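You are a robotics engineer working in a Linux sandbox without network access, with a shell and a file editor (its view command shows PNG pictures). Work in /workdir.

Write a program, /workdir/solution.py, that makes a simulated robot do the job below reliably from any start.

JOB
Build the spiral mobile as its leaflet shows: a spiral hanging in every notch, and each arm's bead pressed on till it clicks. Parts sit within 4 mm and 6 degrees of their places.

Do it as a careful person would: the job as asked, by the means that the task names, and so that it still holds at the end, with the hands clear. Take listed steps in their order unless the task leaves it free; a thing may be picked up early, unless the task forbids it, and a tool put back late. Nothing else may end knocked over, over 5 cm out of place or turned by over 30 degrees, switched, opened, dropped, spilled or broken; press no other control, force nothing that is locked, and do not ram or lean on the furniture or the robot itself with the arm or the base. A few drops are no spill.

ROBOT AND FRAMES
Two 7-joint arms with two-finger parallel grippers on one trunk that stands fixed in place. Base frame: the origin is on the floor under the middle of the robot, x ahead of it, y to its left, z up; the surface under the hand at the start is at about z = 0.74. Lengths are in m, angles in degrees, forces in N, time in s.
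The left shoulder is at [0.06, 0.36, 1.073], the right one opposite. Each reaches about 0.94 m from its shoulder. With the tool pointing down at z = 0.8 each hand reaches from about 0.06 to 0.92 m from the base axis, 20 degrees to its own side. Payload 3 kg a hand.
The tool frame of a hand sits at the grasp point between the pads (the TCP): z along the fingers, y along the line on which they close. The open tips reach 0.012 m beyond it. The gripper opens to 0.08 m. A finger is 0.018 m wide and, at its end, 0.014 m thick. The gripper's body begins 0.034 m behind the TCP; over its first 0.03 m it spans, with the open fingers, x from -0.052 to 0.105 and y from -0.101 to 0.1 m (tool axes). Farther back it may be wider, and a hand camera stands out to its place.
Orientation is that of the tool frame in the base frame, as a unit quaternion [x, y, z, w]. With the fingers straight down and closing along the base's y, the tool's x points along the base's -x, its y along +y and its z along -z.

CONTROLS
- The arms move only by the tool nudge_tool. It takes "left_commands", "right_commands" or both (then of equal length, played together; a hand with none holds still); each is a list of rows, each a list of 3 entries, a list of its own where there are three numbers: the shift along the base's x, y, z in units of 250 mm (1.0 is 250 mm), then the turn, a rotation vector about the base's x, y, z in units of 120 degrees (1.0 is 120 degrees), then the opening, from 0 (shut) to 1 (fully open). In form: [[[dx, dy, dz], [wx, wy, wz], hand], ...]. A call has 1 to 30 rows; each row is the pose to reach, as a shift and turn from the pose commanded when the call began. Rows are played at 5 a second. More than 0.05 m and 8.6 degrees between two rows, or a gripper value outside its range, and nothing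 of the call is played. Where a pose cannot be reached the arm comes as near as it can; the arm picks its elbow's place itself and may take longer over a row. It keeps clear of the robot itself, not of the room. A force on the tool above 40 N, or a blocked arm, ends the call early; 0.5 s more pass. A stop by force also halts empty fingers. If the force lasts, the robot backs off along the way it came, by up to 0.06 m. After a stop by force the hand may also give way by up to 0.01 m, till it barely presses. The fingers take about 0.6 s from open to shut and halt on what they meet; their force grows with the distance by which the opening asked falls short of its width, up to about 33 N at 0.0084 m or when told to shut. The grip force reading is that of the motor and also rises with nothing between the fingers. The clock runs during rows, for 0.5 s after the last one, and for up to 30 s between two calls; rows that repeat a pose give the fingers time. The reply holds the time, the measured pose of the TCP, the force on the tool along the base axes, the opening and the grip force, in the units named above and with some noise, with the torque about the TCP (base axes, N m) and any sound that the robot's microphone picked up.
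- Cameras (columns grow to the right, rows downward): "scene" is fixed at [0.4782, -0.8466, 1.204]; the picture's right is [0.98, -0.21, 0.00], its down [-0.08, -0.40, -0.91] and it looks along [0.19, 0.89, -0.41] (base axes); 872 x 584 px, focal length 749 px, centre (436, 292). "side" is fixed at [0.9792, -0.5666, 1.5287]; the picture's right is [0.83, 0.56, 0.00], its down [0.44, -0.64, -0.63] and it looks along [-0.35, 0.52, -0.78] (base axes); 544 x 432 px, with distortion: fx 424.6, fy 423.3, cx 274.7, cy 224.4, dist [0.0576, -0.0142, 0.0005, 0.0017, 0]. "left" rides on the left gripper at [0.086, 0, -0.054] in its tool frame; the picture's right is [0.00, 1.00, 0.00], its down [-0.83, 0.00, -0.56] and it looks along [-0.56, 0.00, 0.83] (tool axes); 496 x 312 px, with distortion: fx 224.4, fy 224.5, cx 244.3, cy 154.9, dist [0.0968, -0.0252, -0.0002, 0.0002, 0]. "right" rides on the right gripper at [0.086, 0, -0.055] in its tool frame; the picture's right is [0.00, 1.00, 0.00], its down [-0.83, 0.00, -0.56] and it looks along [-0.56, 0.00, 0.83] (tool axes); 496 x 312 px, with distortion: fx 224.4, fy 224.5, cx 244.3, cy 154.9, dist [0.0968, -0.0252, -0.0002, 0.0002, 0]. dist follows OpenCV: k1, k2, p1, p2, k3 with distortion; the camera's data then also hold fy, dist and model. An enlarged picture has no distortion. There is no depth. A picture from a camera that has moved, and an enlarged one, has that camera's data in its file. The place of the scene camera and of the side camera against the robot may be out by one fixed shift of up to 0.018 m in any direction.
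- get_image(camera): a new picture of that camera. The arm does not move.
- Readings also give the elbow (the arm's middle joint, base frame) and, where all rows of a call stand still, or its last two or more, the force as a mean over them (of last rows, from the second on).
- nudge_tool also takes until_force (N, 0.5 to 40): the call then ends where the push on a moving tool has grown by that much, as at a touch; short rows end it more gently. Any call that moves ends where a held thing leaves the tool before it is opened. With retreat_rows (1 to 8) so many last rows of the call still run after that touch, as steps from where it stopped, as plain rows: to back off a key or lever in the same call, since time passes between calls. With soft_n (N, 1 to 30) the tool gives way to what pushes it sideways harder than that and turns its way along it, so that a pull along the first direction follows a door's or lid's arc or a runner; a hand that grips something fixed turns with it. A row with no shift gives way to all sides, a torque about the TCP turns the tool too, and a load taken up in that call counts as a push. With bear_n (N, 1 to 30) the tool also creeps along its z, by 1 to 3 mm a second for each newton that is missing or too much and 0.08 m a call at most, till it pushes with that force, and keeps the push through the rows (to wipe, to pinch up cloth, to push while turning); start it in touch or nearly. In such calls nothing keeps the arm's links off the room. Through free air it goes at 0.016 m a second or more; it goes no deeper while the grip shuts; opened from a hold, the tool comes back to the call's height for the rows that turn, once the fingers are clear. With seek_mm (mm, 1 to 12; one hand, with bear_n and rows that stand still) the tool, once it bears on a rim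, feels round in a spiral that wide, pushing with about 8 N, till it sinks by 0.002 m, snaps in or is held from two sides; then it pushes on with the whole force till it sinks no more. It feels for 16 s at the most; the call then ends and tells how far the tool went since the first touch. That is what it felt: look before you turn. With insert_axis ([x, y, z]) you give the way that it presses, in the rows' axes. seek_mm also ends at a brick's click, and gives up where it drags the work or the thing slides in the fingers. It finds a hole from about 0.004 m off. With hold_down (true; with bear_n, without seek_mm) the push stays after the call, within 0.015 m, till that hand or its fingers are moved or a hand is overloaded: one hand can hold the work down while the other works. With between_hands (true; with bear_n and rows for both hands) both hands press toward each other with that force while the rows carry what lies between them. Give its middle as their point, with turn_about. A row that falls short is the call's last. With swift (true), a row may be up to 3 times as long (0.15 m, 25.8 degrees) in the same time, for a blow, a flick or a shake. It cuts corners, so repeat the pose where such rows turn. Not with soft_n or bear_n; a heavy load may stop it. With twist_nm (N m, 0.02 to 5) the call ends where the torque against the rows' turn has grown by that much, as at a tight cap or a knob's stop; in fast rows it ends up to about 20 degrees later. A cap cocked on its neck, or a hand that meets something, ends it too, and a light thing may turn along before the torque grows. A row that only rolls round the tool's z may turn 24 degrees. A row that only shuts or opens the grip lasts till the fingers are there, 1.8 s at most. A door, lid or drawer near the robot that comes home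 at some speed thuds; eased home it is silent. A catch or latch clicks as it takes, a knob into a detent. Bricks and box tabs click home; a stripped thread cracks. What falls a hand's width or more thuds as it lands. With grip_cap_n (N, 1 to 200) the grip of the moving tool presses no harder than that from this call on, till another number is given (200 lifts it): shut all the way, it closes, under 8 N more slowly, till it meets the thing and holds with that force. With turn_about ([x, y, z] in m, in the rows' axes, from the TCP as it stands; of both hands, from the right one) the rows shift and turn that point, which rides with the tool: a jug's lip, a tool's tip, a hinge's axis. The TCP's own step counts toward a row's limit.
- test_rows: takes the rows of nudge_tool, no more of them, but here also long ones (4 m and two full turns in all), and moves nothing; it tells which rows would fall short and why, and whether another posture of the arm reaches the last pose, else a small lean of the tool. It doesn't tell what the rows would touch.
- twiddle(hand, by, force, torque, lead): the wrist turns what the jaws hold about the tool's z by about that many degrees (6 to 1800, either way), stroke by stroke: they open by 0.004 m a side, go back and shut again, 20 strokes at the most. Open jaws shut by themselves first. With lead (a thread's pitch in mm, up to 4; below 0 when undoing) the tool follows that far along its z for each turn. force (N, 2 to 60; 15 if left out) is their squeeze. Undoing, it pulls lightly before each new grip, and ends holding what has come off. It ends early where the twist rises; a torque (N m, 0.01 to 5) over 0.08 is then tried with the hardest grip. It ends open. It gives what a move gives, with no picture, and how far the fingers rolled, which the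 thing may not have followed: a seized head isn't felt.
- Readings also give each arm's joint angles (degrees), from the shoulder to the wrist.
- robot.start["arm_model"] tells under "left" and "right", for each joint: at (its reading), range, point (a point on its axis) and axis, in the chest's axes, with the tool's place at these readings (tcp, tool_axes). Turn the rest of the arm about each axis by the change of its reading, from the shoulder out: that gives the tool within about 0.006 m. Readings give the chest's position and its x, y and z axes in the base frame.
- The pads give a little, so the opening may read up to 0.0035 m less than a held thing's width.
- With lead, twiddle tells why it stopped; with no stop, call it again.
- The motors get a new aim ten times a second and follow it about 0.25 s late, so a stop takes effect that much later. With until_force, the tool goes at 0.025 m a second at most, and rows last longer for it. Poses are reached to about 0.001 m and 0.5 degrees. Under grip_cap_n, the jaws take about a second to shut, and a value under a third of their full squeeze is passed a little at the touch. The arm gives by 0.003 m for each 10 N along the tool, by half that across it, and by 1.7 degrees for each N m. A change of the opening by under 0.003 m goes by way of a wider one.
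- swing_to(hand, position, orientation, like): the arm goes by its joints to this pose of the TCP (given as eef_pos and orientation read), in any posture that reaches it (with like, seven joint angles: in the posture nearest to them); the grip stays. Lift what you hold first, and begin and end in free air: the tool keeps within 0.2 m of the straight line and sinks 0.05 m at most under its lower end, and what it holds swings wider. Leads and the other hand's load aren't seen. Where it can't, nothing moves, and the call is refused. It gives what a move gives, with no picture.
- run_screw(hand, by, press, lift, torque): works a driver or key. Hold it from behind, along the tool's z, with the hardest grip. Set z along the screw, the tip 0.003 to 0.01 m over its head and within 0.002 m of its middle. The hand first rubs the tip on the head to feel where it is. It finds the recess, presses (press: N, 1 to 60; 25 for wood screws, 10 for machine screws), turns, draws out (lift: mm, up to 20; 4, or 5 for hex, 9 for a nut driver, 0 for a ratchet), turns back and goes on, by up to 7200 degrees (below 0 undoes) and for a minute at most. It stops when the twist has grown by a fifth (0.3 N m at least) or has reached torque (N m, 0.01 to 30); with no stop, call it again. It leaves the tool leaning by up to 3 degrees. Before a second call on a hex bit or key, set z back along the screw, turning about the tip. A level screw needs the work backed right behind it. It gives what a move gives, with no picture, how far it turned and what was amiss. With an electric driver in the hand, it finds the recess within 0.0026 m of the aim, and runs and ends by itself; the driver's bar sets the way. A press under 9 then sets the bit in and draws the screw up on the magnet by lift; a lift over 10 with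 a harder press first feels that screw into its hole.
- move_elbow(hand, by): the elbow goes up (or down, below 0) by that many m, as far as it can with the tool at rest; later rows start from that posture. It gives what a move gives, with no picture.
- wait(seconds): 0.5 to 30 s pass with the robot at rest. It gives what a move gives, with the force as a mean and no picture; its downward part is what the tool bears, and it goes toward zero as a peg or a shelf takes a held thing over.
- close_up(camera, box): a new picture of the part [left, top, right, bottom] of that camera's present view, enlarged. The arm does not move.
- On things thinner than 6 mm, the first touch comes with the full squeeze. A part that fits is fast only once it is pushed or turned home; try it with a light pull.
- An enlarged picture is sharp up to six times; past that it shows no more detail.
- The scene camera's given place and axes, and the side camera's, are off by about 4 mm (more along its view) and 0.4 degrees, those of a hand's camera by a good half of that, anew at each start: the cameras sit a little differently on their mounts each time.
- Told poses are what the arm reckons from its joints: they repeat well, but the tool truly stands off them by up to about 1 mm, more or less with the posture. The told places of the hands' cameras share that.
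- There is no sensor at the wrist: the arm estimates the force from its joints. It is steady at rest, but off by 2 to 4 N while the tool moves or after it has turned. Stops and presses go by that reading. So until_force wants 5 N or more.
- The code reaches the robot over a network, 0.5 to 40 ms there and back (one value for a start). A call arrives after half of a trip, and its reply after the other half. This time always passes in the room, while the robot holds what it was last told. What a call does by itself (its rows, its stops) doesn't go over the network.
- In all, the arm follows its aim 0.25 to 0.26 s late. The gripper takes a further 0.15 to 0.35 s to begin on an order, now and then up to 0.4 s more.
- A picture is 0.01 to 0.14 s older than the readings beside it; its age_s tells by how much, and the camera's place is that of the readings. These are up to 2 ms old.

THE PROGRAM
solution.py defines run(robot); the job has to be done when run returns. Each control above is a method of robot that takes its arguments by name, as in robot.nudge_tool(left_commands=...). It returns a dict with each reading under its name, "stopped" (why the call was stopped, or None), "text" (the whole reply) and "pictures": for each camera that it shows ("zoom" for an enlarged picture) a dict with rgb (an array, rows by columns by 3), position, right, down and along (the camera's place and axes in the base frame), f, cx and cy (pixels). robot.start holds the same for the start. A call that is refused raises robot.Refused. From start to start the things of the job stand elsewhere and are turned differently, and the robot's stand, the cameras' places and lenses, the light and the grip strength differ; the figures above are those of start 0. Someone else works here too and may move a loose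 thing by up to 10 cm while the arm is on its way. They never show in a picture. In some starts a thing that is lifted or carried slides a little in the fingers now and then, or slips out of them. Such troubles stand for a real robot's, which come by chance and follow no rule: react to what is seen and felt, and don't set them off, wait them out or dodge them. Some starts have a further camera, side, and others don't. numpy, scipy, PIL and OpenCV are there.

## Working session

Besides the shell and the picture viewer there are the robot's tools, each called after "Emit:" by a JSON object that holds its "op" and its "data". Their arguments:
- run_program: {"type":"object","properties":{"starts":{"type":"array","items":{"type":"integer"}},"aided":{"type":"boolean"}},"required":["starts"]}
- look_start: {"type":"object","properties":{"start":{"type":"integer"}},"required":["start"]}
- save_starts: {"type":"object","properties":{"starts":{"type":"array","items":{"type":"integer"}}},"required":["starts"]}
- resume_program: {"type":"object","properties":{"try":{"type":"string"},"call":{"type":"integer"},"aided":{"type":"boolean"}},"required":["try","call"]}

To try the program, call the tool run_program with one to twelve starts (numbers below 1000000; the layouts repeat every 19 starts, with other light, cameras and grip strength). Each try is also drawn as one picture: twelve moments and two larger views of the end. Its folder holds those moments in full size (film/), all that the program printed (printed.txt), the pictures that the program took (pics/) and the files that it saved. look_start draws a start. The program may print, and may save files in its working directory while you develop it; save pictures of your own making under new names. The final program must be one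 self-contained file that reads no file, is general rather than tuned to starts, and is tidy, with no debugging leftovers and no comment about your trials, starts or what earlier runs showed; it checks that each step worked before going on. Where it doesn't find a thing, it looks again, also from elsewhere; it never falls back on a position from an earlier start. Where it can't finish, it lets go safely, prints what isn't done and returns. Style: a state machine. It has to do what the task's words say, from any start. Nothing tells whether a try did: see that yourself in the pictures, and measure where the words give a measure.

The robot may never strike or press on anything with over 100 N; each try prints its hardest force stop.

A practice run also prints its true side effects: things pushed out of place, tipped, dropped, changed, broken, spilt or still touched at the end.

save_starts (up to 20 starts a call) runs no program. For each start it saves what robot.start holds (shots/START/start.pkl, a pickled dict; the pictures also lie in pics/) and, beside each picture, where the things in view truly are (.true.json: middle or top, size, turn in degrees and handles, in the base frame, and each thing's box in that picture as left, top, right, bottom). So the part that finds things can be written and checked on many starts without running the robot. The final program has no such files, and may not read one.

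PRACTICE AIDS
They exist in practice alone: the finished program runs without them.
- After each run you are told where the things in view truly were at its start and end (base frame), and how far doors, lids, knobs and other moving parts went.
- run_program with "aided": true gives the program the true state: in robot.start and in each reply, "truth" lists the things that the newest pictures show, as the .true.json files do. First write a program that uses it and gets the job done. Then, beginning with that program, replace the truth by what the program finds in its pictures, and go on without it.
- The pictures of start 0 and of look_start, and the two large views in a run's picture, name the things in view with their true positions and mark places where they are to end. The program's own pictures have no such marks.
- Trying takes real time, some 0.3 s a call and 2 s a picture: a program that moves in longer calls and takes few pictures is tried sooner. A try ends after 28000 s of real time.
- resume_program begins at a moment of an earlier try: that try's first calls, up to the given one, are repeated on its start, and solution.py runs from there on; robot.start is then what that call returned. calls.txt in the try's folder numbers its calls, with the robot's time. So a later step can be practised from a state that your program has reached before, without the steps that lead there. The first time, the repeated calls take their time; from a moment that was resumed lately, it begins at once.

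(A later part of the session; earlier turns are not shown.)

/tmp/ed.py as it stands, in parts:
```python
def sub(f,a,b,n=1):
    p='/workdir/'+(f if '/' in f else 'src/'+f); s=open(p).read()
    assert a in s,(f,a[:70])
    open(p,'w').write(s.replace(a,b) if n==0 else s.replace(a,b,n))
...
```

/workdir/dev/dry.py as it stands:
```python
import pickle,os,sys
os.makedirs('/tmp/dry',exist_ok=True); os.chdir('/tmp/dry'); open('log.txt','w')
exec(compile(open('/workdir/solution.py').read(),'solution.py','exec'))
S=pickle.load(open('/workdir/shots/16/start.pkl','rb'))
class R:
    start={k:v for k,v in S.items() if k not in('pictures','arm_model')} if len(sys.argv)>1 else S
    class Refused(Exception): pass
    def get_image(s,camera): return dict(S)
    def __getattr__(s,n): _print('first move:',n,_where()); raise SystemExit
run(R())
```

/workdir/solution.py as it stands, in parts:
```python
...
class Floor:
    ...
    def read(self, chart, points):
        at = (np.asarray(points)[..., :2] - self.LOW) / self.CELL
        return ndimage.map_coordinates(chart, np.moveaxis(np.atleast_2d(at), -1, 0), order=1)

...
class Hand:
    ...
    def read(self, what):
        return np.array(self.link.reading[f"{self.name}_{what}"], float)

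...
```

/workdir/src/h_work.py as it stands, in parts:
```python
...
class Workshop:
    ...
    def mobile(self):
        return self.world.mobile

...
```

```bash
cd /workdir && python3 dev/lint.py | tail -20
```

```text
unused []
 local socket_outline ['eye']
 local leaflet_outline ['eye']
 local anyhow ['held']
 local movable ['accept']
undefined []
2962 lines; >120: 1  >110: 141
```

```bash
cd /workdir && wc -l src/*.py && cat src/h_work.py
```

```text
   114 src/a_head.py
   210 src/b_fit.py
   109 src/c_shapes.py
   243 src/d_find.py
   151 src/d_lost.py
   449 src/e_plan.py
   387 src/f_hand.py
   133 src/g_world.py
   575 src/h_work.py
   590 src/i_steps.py
  2961 total
# ---------------------------------------------------------------- skills that the steps share

# Where a hand looks over the table from: x, y to its own side, z, and the tool's lean.
REST = (0.46, 0.47, 1.10, 0, -10)
OUTLOOKS = [(0.50, 0.33, 1.10, 0, -10), (0.68, 0.30, 1.06, 0, -5), (0.66, 0.04, 1.07, 0, 0),
            (0.50, 0.04, 1.09, 0, -10), (0.48, 0.20, 1.04, 0, -25), (0.74, 0.22, 1.04, 0, -12),
            (0.62, 0.46, 1.04, 0, -15), (0.72, 0.42, 1.03, 0, 0), (0.66, 0.14, 1.08, -70, -5),
            (0.56, -0.06, 1.08, 0, -15), (0.44, 0.42, 1.06, 0, -25)]
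# How far (m, degrees) a part may be off where it was seen: lying, in its own axes; held, in the tool's axes.
LYING_PLAY = {"post": ((0, 0.002, 0.002), (1.5, 0, 0)), "hub": ((0.002, 0.002, 0), (0, 0, 3)),
              "arm": ((0.002, 0.0015, 0), (0, 0, 1)), "spiral": ((0.002, 0.002, 0.0005), (6, 3, 0)),
              "bead": ((0.002, 0.002, 0), 0)}
HELD_PLAY = {"post": ((0.005, 0.0007, 0.005), (1, 4, 1)), "hub": ((0.003, 0.0007, 0.003), (1, 4, 1)),
             "arm": ((0.003, 0.0005, 0.0015), (0, 4, 1.5)), "spiral": ((0.003, 0.001, 0.002), (10, 5, 3)),
             "bead": ((0.0004, 0.0005, 0.002), 0)}
SLID_PLAY = ((0.007, 0.0007, 0.007), (4, 10, 4)), ((0.0007, 0.0007, 0.006), 0)
SQUEEZE = {"spiral": (20,), "bead": (6, 200)}
HUB_GRIP = 0.026


def anyhow(held):
    return True


def as_held(thing, tool):
    """A lying part in the frame of the tool that takes it: a post foot first, a bead turned like the tool."""
    pose = tool.inverse() * (flat(thing.pose.p, tool.yaw) if thing.kind == "bead" and lies_well(thing) else thing.pose)
    if thing.kind == "post":
        axis = unit(pose.R[:, 2] * [1, 0, 1]) * (-1 if pose.R[2, 2] > 0 else 1)
        pose = Pose(pose.p, np.c_[np.cross(Y, axis), Y, axis])
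    return thing.at(pose.shifted(-Y * pose.p[1]))


def on_table(thing):
    body = body_of([thing])
    return np.min(body[:, 2] - body[:, 3]) < TABLE + 0.004 and (thing.kind == "hub" or thing.middle[2] < TABLE + 0.02)


def sits_firmly(held):
    """Whether a held part still has its bulk between the pads."""
    body = body_of([held])
    return held.kind in ("hub", "spiral") or np.min(np.linalg.norm(body[:, :3] - Z * 0.003, axis=1)) < 0.0075


class Workshop:
    def __init__(self, robot):
        link, self.world = Link(robot), World()
        self.left, self.right = self.hands = [Hand(link, name, self.world.last_seen) for name in HANDS]
        self.place, self.blocked, self.at_hub, self.shaken = None, [], False, False
        self.searches, self.doubts = Counter(), 0

    @property
    def mobile(self):
        return self.world.mobile

    @property
    def site(self):
        """Where the mobile stands, or is to stand."""
        return self.mobile.foot.p if self.mobile.post else self.place

    def other(self, hand):
        return self.left if hand is self.right else self.right

    def nearest_hands(self, point):
        return sorted(self.hands, key=lambda hand: norm(point - hand.chain.shoulder))

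    def travel(self, hand, goal, posture=None):
        if hand is self.right:
            self.release_hub()
        posture = hand.chain.posture(goal) if posture is None else posture
        if posture is None:
            raise Trouble(f"the {hand.name} hand doesn't reach there")
        hand.travel(goal, posture, np.vstack([self.world.obstacles(), self.other(hand).body()]), self.world.hazard)

    def visit(self, hand, outlook):
        x, y, z, azimuth, tilt = outlook
        goal = Pose([x, y * SIDE[hand.name], z], lean(azimuth * SIDE[hand.name], tilt))
        if norm(goal.p - hand.pose.p) > 0.01:
            self.travel(hand, goal)

    def waiting_postures(self, hand):
        """Postures for a loaded hand, over the table and out of the other's way. A bead waits low, before the mobile."""
        here, obstacles, side = hand.read("joint angles"), self.world.obstacles(), SIDE[hand.name]
        for azimuth in (135, 150, 120, 165) if hand.skims and hand is self.left else ():
            place = self.site + heading(azimuth) * 0.2
            q = hand.chain.posture(Pose(place + Z * 0.1, lean(0, 90, True)))
            yield None if q is None else hand.sunk(place, q, obstacles)
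        places = corners(np.arange(0.46, 0.72, 0.04), side * np.arange(0.1, 0.5, 0.04), (TABLE + 0.2,))
        places = sorted(places[self.world.floor.inland(places) > 0.06], key=lambda place: norm(place - hand.pose.p))
        for spin, place in product((0, -40, 40), [hand.pose.p, *places]):
            q = hand.chain.solve(Pose(place, turn(Z * spin) @ hand.pose.R), here)
            if q is not None and np.min((hand.chain.body(q, OPEN)[:, 1] - self.site[1]) * side) > 0.2:
                yield q if np.max(np.abs(q - here)) < 2 or hand.clearance(q, obstacles) > 0.02 else None

    def park(self, hand):
        """Takes a hand out of the other's way."""
        postures = self.waiting_postures(hand) if hand.held and self.mobile.post else ()
        q = next((q for q in postures if q is not None), None)
        if q is None:
            self.visit(hand, REST)
            hand.resting = hand.body()
            return
        goal = hand.chain.forward(q)[0]
        if norm(goal.p - hand.pose.p) > 0.02 or norm(turn_of(goal.R @ hand.pose.R.T)) > 10:
            self.travel(hand, goal, q)

    @contextmanager
    def leaving(self, hand, way_out, opening=None):
        """However the work in a tight place ends, the hand backs out, with its fingers open if they are empty."""
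        try:
            yield
        finally:
            if opening and not hand.held:
                hand.grip(opening)
            hand.go(way_out, pace=0.012)

    def look(self, hand, points=None, margin=0.006):
        """A view that knows what the other hand and a held part cover."""
        view = hand.look(points, margin)
        view.screens = np.vstack([self.other(hand).body(), hand.cargo() + [0, 0, 0, 0.001]])
        return view

    def observe(self, hand, mapping=False):
        return self.world.take_in(self.look(hand), mapping)

    def stand_for(self, hand, eye, point):
        """A pose and posture of the hand with its camera at the eye and the point well in its picture, or None."""
        bearing, obstacles = azimuth_of(point - hand.chain.shoulder), self.world.obstacles()
        leans = [lean(bearing + aside, tilt, ahead) for aside in (0, 30, -30, 60, -60, 90, -90)
                 for tilt, ahead in ((-8, False), (-22, False), (4, True), (18, True), (34, True), (50, True))]
        for R in [R for R in leans if R @ hand.camera.R @ unit([0, -0.14, 1]) @ unit(point - eye) > 0.955][:5]:
            goal = Pose(eye - R @ hand.camera.p, R)
            q = hand.chain.posture(goal) if hand_gap(goal, OPEN, obstacles) > 0.02 else None
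            if q is not None and hand.clearance(q, obstacles) > 0.02:
                return goal, q
        return None

    def vantages(self, hand, point, screens):
        """Up to three stands from which the hand sees a point from different sides, the steepest first."""
        rays = [Z] + [unit(Z + heading(azimuth) * slope) for slope in (0.3, 0.65, 1.0) for azimuth in range(0, 360, 45)]
        stands, taken = [], []
        while rays and len(stands) < 3:
            ray = min(rays, key=lambda ray: sum(ray @ old for old in taken) + (ray[2] < 0.8) if taken else -ray[2])
            eyes = [point + ray * far for far in (0.25, 0.36) if self.world.in_sight(point, point + ray * far, screens)]
            stand = next(filter(None, (self.stand_for(hand, eye, point) for eye in eyes)), None)
            rays = [other for other in rays if other @ ray < (0.95 if stand else 0.999)]
            if stand:
                stands.append(stand)
                taken.append(ray)
        return stands

    def leads(self, hand, part):
        """The places at which the hand's camera now shows something like the part, and where none is known."""
        view = self.look(hand)
        standing = self.world.standing()
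        view.screens = np.vstack([view.screens, standing[standing[:, 2] > TABLE + FOOT_H + 0.015]])
        return [self.world.resting_point(middle, view.pose.p)
                for score, middle, _ in find_rods([view], part, self.world.unexplained) if score > 0.4]

    def examine(self, part, point):
        """Looks at a place from several sides, and takes in the parts of this sort there. Gives further leads."""
        reach, body = RODS[part.kind][0] + 0.045, body_of(self.mobile.parts()) + [0, 0, 0, 0.003]
        screens = body[body[:, 2] > point[2] + 0.005]
        views, leads = [], []
        for hand in self.nearest_hands(point):
            for stand in [] if hand.held or len(views) > 1 else self.vantages(hand, point, screens):
                self.park(self.other(hand))
                hand.grip(OPEN)
                self.travel(hand, *stand)
                leads = leads or self.leads(hand, part)
                views.append(self.look(hand, point, reach))
                views[-1].screens = np.vstack([views[-1].screens, screens])
        if len(views) > 1:
            for thing in find_fallen(views, part, lambda points: off_path(points, point, point) < reach):
                if thing.kind == "bead" and 40 < askew("bead", thing.pose.R[2]) < 55:
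                    # So slight a tip is hard to tell, and every third time the bead is tried as it lies.
                    self.doubts += 1
                    thing = thing if self.doubts % 3 else thing.at(Pose(thing.pose.p))
                self.world.forget(thing)
                self.world.things.append(thing)
        return leads

    def missing(self, name):
        known = self.world.things + self.mobile.parts() + [hand.held for hand in self.hands if hand.held]
        return sum(thing.name == name for thing in known) < PARTS[name]

    def search(self, name):
        """Looks for a missing part where it was last, and then wherever an outlook shows something like it.

        Places where other things stood from the start come last.
        """
        *colour, kind = name.split()
        part, outlooks, tried = Thing(kind, Pose(), *colour), list(product(OUTLOOKS, self.hands)), []
        last = self.world.last_seen.get(name)
        leads = [] if last is None else self.examine(
            part, self.world.resting_point(np.r_[last[:2], TABLE + RODS[kind][2]], last + Z))
        while self.missing(name) and (leads or outlooks) and len(tried) < 10:
            leads = [lead for lead in leads if all(norm(lead - old) > 0.03 for old in tried)]
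            due = [lead for lead in leads if self.world.floor.room(lead)[0] > 0 or len(outlooks) < len(OUTLOOKS)]
            if due:
                tried.append(due[0])
                leads += self.examine(part, due[0])
            elif outlooks:
                outlook, hand = outlooks.pop(0)
                if not hand.held:
                    self.park(self.other(hand))
                    hand.grip(OPEN)
                    self.visit(hand, outlook)
                    leads += self.leads(hand, part)
        self.searches[name] = self.searches[name] + 1 if self.missing(name) and not self.world.named(name) else 0

    def find(self, name):
        """The loose parts of that name. If none is known it is looked for, also with the mobile turned aside."""
        for aside in (0, 45) if self.mobile.arms else (0,):
            if not self.world.named(name) and self.searches[name] < 3:
                if aside:
                    self.turn_to(self.mobile.hub.yaw + aside)
                self.search(name)
        if not self.world.named(name):
            raise Trouble(f"no {name} is to be seen")
        return self.world.named(name)

    def grasp_for(self, hand, thing, for_use, accept=anyhow, mobile=None):
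        obstacles = np.vstack([self.world.obstacles(thing, mobile), self.other(hand).resting + [0, 0, 0, FREE]])

        def fresh(tool):
            return all(norm(tool.p - old.p) > 0.004 or norm(turn_of(tool.R @ old.R.T)) > 4 for old in self.blocked)
        return best_grasp(hand.chain, thing, for_use, obstacles,
                          lambda tool: fresh(tool) and accept(as_held(thing, tool)))

    def close_in(self, hand, thing, for_use, accept):
        """Hovers over a part, following it if it has been moved. Gives the part as measured there, and its grasp."""
        for _ in range(4):
            grasp = self.grasp_for(hand, thing, for_use, accept)
            if grasp is None:
                raise Trouble(f"the {thing.name} can't be taken as it lies")
            self.travel(hand, backed(grasp.tool, HOVER), grasp.posture)
            seen = [other for other in self.observe(hand) if other.name == thing.name and thing.merit < SURE]
            nearest = min(seen, key=lambda other: norm(other.middle - thing.middle), default=None)
            moved = nearest is None or norm(nearest.middle - thing.middle) > 0.015
            guess = thing if moved else nearest
            view = self.look(hand, extent(guess))
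            if view.shows(extent(guess)).mean() > 0.4:
                pose, support = guess.fitted(*LYING_PLAY[thing.kind], [view])
            else:
                pose, support = guess.pose, float(not for_use and bool(self.world.like(guess)))
            self.world.forget(guess)
            if support > (0.2 if thing.merit >= SURE else 0.45 if not moved else 0.8 if nearest else 0.6):
                thing = guess.at(pose if lies_well(guess) == lies_well(guess.at(pose)) else guess.pose)
                self.world.things.append(thing)
                tool, _ = min(grasps(thing, for_use), key=lambda way: norm(way[0].p - grasp.tool.p) * 1000
                              + norm(turn_of(way[0].R @ grasp.tool.R.T)))
                final = check_grasp(hand.chain, tool, (grasp.opening,), self.world.obstacles(thing), 0.0005,
                                    hand.read("joint angles"))
                if final and norm(turn_of(tool.R @ grasp.tool.R.T)) < 15:
                    return thing, final
            elif moved and nearest:
                thing = min(self.world.named(thing.name), key=lambda other: norm(other.middle - nearest.middle))
            else:
                break
        raise Trouble(f"the {thing.name} isn't where it was seen")

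    def take(self, hand, thing, for_use, accept=anyhow):
        self.park(self.other(hand))
        hand.grip(OPEN)
        thing, grasp = self.close_in(hand, thing, for_use, accept)
        hand.grip(grasp.opening)
        hand.go(backed(grasp.tool, 0.06))
        with self.leaving(hand, backed(grasp.tool, 0.05), grasp.opening):
            self.world.forget(thing)
            if hand.go(grasp.tool, touch=10):
                if hand.pose.p[2] > grasp.tool.p[2] + (0.003 if for_use else 0.007):
< truncated lines 284-312 >
...al", "bead") else self.right

    def usable(self, thing, accept=anyhow):
        """Whether the hand that builds a part in will be able to take it where it lies, when its turn comes."""
        hand = self.user_of(thing)
        if norm((thing.middle - hand.chain.shoulder)[:2]) > 0.8:
            return False
        thing = thing if lies_well(thing) else thing.at(flat(thing.pose.p, thing.pose.yaw))
        grasp = self.grasp_for(hand, thing, True, accept, self.mobile.when_due(thing.kind, self.site, 0))
        return bool(grasp) and grasp.gap > 0.006

    def movable(self, thing, accept=anyhow):
        """Whether the mobile will let any hand at a part, when its turn comes."""
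        for yaw, hand in product((0, 45), self.hands):
            obstacles = self.world.standing(self.mobile.when_due(thing.kind, self.site, yaw))
            grasp = best_grasp(hand.chain, thing, False, obstacles)
            if grasp and grasp.gap > 0.006:
                return True
        return False

    def way_to_lay(self, hand, held, lying, suits, accept=anyhow, first=()):
        """The nearest free spot to where a part lay that suits and where the hand can lay it, with the hand's grasp."""
        others = np.vstack([self.world.obstacles(lying), self.other(hand).resting + [0, 0, 0, FREE]])
        if not lies_well(lying):
            lying = lying.at(Pose(lying.pose.p, righting(lying, lying.pose.R @ held.pose.R.T)[0] @ lying.pose.R))
        tried = []
        for spot in [*first, *self.world.spots(lying, self.site)]:
            apart = 0.05 + len(tried) / 2000
            if any(norm(spot.pose.p - old.pose.p) + norm(spot.middle - old.middle) < apart for old in tried):
                continue
            tried.append(spot)
            for spin in (0, 45, -45, 90, -90, 135, -135, 180) if held.kind in ("bead", "hub") else (0,):
                spun = spot.at(Pose(spot.pose.p, turn(Z * spin) @ spot.pose.R))
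                tool = spun.pose * held.pose.inverse()
                tool.p[2] = max(tool.p[2], lowest(tool.R))
                grasp = check_grasp(hand.chain, tool, (GRIPPED[held.kind][1] + 0.014,), others,
                                    0.002 if spot in first else 0.006)
                if grasp:
                    if suits(spun, accept):
                        return spun, grasp
                    break
        return None

    def lay_down(self, hand, way):
        """Lays the held part down. It counts as missing till it has been looked at."""
        if way is None:
            raise Trouble(f"there is no room to lay the {hand.held.name} down")
        spot, grasp = way
        self.park(self.other(hand))
        hover = backed(grasp.tool, 0.05 if hand.skims else HOVER)
        self.travel(hand, hover, hand.chain.solve(hover, grasp.posture))
        with self.leaving(hand, backed(grasp.tool, HOVER)):
            if hand.go(grasp.tool, touch=7) and hand.pose.p[2] > grasp.tool.p[2] + 0.016:
                hand.lay_over(grasp.tool)
            if hand.pose.p[2] > grasp.tool.p[2] + 0.035:
                raise Trouble(f"something lies where the {spot.name} was to go")
            hand.grip(grasp.opening)

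    def put_back(self, hand):
        lying = hand.taken_from
        first = [lying] if lying.merit < SURE else []
        self.lay_down(hand, self.way_to_lay(hand, hand.held, lying, self.movable, first=first))

    def best_take(self, hands, things, for_use, accept, yaws):
        """The hand and the part with most room, at the first of the hub's yaws (None: as it is) that leaves enough."""
        best, best_gap = None, -1
        for yaw, hand, thing in product(yaws, hands, things):
            yaw = None if yaw is None or abs(wrap(yaw - self.mobile.hub.yaw)) < 8 else yaw
            grasp = self.grasp_for(hand, thing, for_use, accept, None if yaw is None else self.mobile.turned(yaw))
            if grasp and grasp.gap > best_gap + 0.002:
                best, best_gap = (hand, thing, yaw, grasp), grasp.gap
            if best_gap > 0.005:
                break
        return best

    def yaws_aside(self):
        asides = {0: (), 4: (45, -22, 22)}.get(len(self.mobile.arms), (45, -45, 90, -90, 180))
        return [None] + [self.mobile.hub.yaw + aside for aside in asides]

    def relay(self, thing, accept=anyhow):
        """Lays a part to where it can be built in from, or else out of the way. Tells whether there was a way."""
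        for suits, hand in product((self.usable, self.movable), self.nearest_hands(thing.middle)):
            way = not hand.held and self.best_take([hand], [thing], False, anyhow, self.yaws_aside())
            if way and (suits == self.usable or thing.merit >= SURE or not self.mobile.post):
                _, _, yaw, grasp = way
                held = as_held(thing, grasp.tool)
                if self.way_to_lay(hand, held, thing.at(grasp.tool * held.pose), suits, accept):
                    if yaw is not None:
                        self.turn_to(yaw)
                    self.take(hand, thing, False)
                    way = self.way_to_lay(hand, hand.held, hand.taken_from, suits, accept)
                    if way is None:
                        self.put_back(hand)
                    else:
                        self.lay_down(hand, way)
                        if thing.merit < SURE:
                            self.world.things.append(way[0])
                    return True
        return False

    def stroke(self, thing, points, shift, azimuths, follows):
        """Sets shut fingertips on one of these points of a part and draws them along; the part follows by that share.

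        Tells whether a hand could.
        """
        hands = [hand for hand in self.nearest_hands(thing.middle) if not hand.held]
        for yaw in self.yaws_aside():
            obstacles = self.world.obstacles(thing, None if yaw is None else self.mobile.turned(yaw))
            for hand, tilt, point, azimuth, ahead in product(hands, (0, 20), points, azimuths, (True, False)):
                R = lean(azimuth, tilt, ahead)
                tool = Pose(point + Z * (lowest(R) - TABLE), R)
                start = check_grasp(hand.chain, tool, (0,), obstacles, 0.004)
                further = [tool.shifted(shift * share) for share in (1, 0.5)]
                if start and all(check_grasp(hand.chain, at, (0,), obstacles, 0.004, start.posture) for at in further):
                    if yaw is not None:
                        self.turn_to(yaw)
                    self.park(self.other(hand))
                    self.travel(hand, backed(tool, HOVER), start.posture)
                    self.world.forget(thing)
                    self.world.last_seen[thing.name] = thing.middle + shift * follows
                    hand.stroke(tool, shift)
                    return True
        return False

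    def roll(self, thing):
        """Rolls a spiral toward where its ring lies level and it has more room. Tells whether there was a way."""
        if thing.kind != "spiral" or not on_table(thing):
            return False
        angles = [angle for angle in np.array([-180, 0, 180]) - roll_of(thing) if 12 < abs(angle) < 195]
        shifts = [heading(thing.pose.yaw - 90) * np.radians(angle) * COIL_R for angle in angles]
        for shift in sorted(shifts, key=lambda shift: norm(shift) / 10 - min(self.world.room(thing, shift), 0.02)):
            if self.world.can_slide(thing, shift):
                shift = unit(shift) * (min(norm(shift), 0.022) + 0.002)
                points = thing.pose(np.outer((0.08, 0.06, 0.105), -X)) + Z * COIL_R - shift / 2
                if self.stroke(thing, points, 2 * shift, thing.pose.yaw + np.array([0, 180]), 0.5):
                    return True
        return False

    def drag(self, thing):
        """Draws a part, a round one lengthwise, to where it has more room. Tells whether there was a way."""
        if thing.kind == "bead" or not on_table(thing):
            return False
        body, axis = body_of([thing]), thing.pose.R[:, 2 if thing.kind == "post" else 0]
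        ways = [axis, -axis] if thing.kind in ("arm", "spiral") else [heading(azimuth) for azimuth in range(0, 360, 30)]
        bulk = thing.pose(-X * 0.08) if thing.kind == "spiral" else thing.middle
        middle = np.r_[bulk[:2], np.max(body[:, 2] + body[:, 3])]

        def ease(shift):
            from_post, *reaches = distance.cdist([(middle + shift)[:2]], [self.mobile.foot.p[:2]] + [
                hand.chain.shoulder[:2] for hand in self.hands])[0]
            room = min(self.world.room(thing, shift), 0.05) + min(from_post, 0.2)
            return room - norm(shift) / 10 - 2 * max(min(reaches), 0.7)

        shifts = [unit(way * [1, 1, 0]) * far for way in ways for far in (0.04, 0.07, 0.1)]
        shifts = [shift for shift in shifts
                  if ease(shift) > ease(0 * shift) + 0.008 and self.world.can_slide(thing, shift)]
        for shift in sorted(shifts, key=ease, reverse=True)[:6]:
            ahead = axis * [1, 1, 0] * np.sign(axis @ shift)
            points = middle + np.outer((0,) if thing.kind == "hub" else (0.03, 0, -0.03), ahead)
            if self.stroke(thing, points, shift, range(0, 360, 30), 1.0):
                return True
        return False

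    def free(self, thing, accept):
        """Makes a part easier to take: rolls it, lays or drags it elsewhere, or takes away what lies against it."""
        body = body_of([thing])
        neighbours = [other for other in self.world.things
                      if other is not thing and gap_between(body_of([other]), body) < 0.02]
        return (not lies_well(thing) and self.roll(thing) or self.relay(thing, accept) or self.drag(thing)
                or self.roll(thing) or any(self.relay(other) for other in neighbours))

    def fetch(self, hand, name, yaws=(), accept=anyhow):
        """Has the hand hold a part of that name, with the hub at the first of these yaws that leaves it room."""
        if hand.held and hand.held.name != name:
            self.put_back(hand)
        if hand.held:
            return
        things = sorted(self.find(name), key=lambda part: norm(part.middle - self.mobile.foot.p) + (part.merit < 0.4))
        fallen = [thing for thing in things if thing.merit >= SURE and not lies_well(thing)]
        if not any(self.free(thing, accept) for thing in sorted(fallen, key=lambda thing: -thing.middle[2])):
            way = self.best_take([hand], things, True, accept, [*yaws[:1], None, *yaws[1:]])
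            if way:
                _, thing, yaw, _ = way
                if yaw is not None:
                    self.turn_to(yaw)
                return self.take(hand, thing, True, accept)
            if not any(self.free(thing, accept) for thing in things if thing not in fallen):
                raise Trouble(f"the {name} can't be got at")
        raise Detour

    def fit_hub(self, views, shift, angle):
        mobile = self.mobile
        empty = [k for k in range(4) if k not in mobile.arms]
        hidden = body_of([part for part in mobile.parts() if part.kind in ("arm", "spiral", "bead")])
        hub, support = fit_pose(lambda eye: hub_outline(eye, empty), mobile.hub, shift, angle, views, hidden)
        return hub if support > (0.4 if len(views) == 1 else 0.3) else None

    def view_hub(self, hand):
        """Measures the hub from where the hand is, and looks for it if it has been moved."""
        mobile = self.mobile
        for _ in range(2):
            hub = self.fit_hub([self.look(hand, mobile.hub(SIGNS * HUB / 2), 0.016)], (0.005, 0.005, 0.0004), (2, 2, 4))
            if hub:
                if norm((hub.p - mobile.foot.p)[:2]) > 0.012:
                    mobile.foot = flat([*hub.p[:2], mobile.foot.p[2]])
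                return mobile.settle(hub)
            for hub in find_hubs(Classes(self.look(hand)), mobile.seat_of_hub().p[2]):
                if norm(hub.pose.p - mobile.hub.p) < 0.15:
                    mobile.foot = flat([*hub.pose.p[:2], mobile.foot.p[2]])
                    mobile.settle(flat(hub.pose.p, mobile.hub.yaw + wrap(hub.pose.yaw - mobile.hub.yaw, 90)))
        raise Trouble("the hub isn't where it was seen")

    def grip_hub(self, spin=0.0, quarters=range(4)):
        """The right hand grips the hub from above, so that it can then turn by spin, and stands the post upright."""
        hand, mobile = self.right, self.mobile
        self.park(self.left)
        hand.grip(OPEN)

        def grip_pose(quarter, further=0.0):
            return Pose(mobile.hub(Z * HUB_GRIP), lean(mobile.hub.yaw + 90 * quarter + further))

        ways = []
        for quarter in quarters:
            path = [grip_pose(quarter, further) for further in np.linspace(0, spin * 1.1, 4)]
            q = hand.chain.posture(path[0].shifted(Z * 0.08), *path)
            if q is not None:
                ways.append((abs(q[6] - spin / 2 + 45), quarter, q))
        if not ways:
            raise Trouble("the hub is out of reach")
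        _, quarter, q = min(ways, key=lambda way: way[0])
        self.travel(hand, grip_pose(quarter).shifted(Z * 0.08), q)
        self.view_hub(hand)
        hand.grip(0.07)
        hand.go(grip_pose(quarter).shifted(Z * 0.025))
        self.at_hub = True
        touched = hand.go(grip_pose(quarter), touch=8)
        if not touched:
            hand.grip(0)
        if touched or not GRIPPED["hub"][0] < hand.read("opening") < GRIPPED["hub"][1]:
            self.release_hub()
            raise Trouble("the fingers missed the hub")
        if norm((mobile.foot.p - hand.pose.p)[:2]) > 0.001:
            hand.step((mobile.foot.p - hand.pose.p) * [1, 1, 0], pace=0.002)
        mobile.settle(mobile.turned(mobile.hub.yaw).hub)
        self.shaken = False

    def release_hub(self):
        if self.at_hub:
            self.right.grip(0.068)
            self.right.step(Z * 0.08, pace=0.012)
            self.at_hub = False
            self.right.grip(OPEN)

    def turn_to(self, yaw, tolerance=8.0):
        """Turns the whole mobile till the hub has this yaw, leaving the play of the post in its middle.

        After a trouble, which may have moved the mobile, the hub is measured and set upright in any case.
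        """
        hand, mobile = self.right, self.mobile
        for _ in range(4):
            wanted = wrap(yaw - mobile.hub.yaw)
            if abs(wanted) < tolerance and not self.shaken:
                return
            self.grip_hub(wanted if abs(wanted) < 110 else wanted / 2)
            start, spin = hand.pose.yaw, wrap(yaw - mobile.hub.yaw) if abs(wanted) < 110 else wanted / 2
            try:
                hand.step(np.zeros(3), Z * (spin + 6 * np.sign(spin)))
                hand.step(np.zeros(3), Z * wrap(start + spin - hand.pose.yaw))
            finally:
                mobile.settle(mobile.turned(mobile.hub.yaw + wrap(hand.pose.yaw - start)).hub)
                self.release_hub()
            self.view_hub(hand)
        raise Trouble("the mobile doesn't turn")
```

```bash
cd /workdir && awk 'length>120{print FILENAME":"FNR": "length}' src/*.py; python3 - <<'E'
exec(open('dev/ed.py').read())
sub('src/h_work.py','"""Postures for a loaded hand, over the table and out of the other\'s way. A bead waits low, before the mobile."""','"""Postures for a loaded hand, over the table and out of the other\'s way. A bead waits low by the mobile."""')
E
python3 dev/lint.py | tail -3; cat dev/dev.sh dev/mk.sh dev/sum.sh; dev/dev.sh; python3 dev/dry.py | tail -3; wc -l solution.py
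```

```text
src/h_work.py:82: 121
 local movable ['accept']
undefined []
2962 lines; >120: 0  >110: 141
#!/bin/bash
# dev.sh [python line appended]
cd /workdir; cat src/*.py dev/tail.py > solution.py; for l in "$@"; do echo "$l" >> solution.py; done; python3 -m py_compile solution.py; python3 -m pyflakes solution.py 2>/dev/null | head
#!/bin/bash
cd /workdir; cat "$@" > solution.py; python3 -m py_compile solution.py
#!/bin/bash
# sum.sh RUN : short digest of each start's log
for d in /workdir/runs/$1_start*; do echo "--- $(basename $d) $(grep 'end real' $d/log.txt) | $(grep ' place' $d/log.txt | head -1| cut -c1-70)"; grep "^!!\|Traceback\|Error" $d/log.txt | cut -c1-150 | uniq -c; echo "    rings: $(grep 'ring off' $d/log.txt | awk '{printf "%s ",$3}') relays: $(grep -c '== relay' $d/log.txt) seeks: $(grep -c ' seek<' $d/log.txt)"; done
first move: swing_to swing_to<swing<cross_to<travel
3082 solution.py
```

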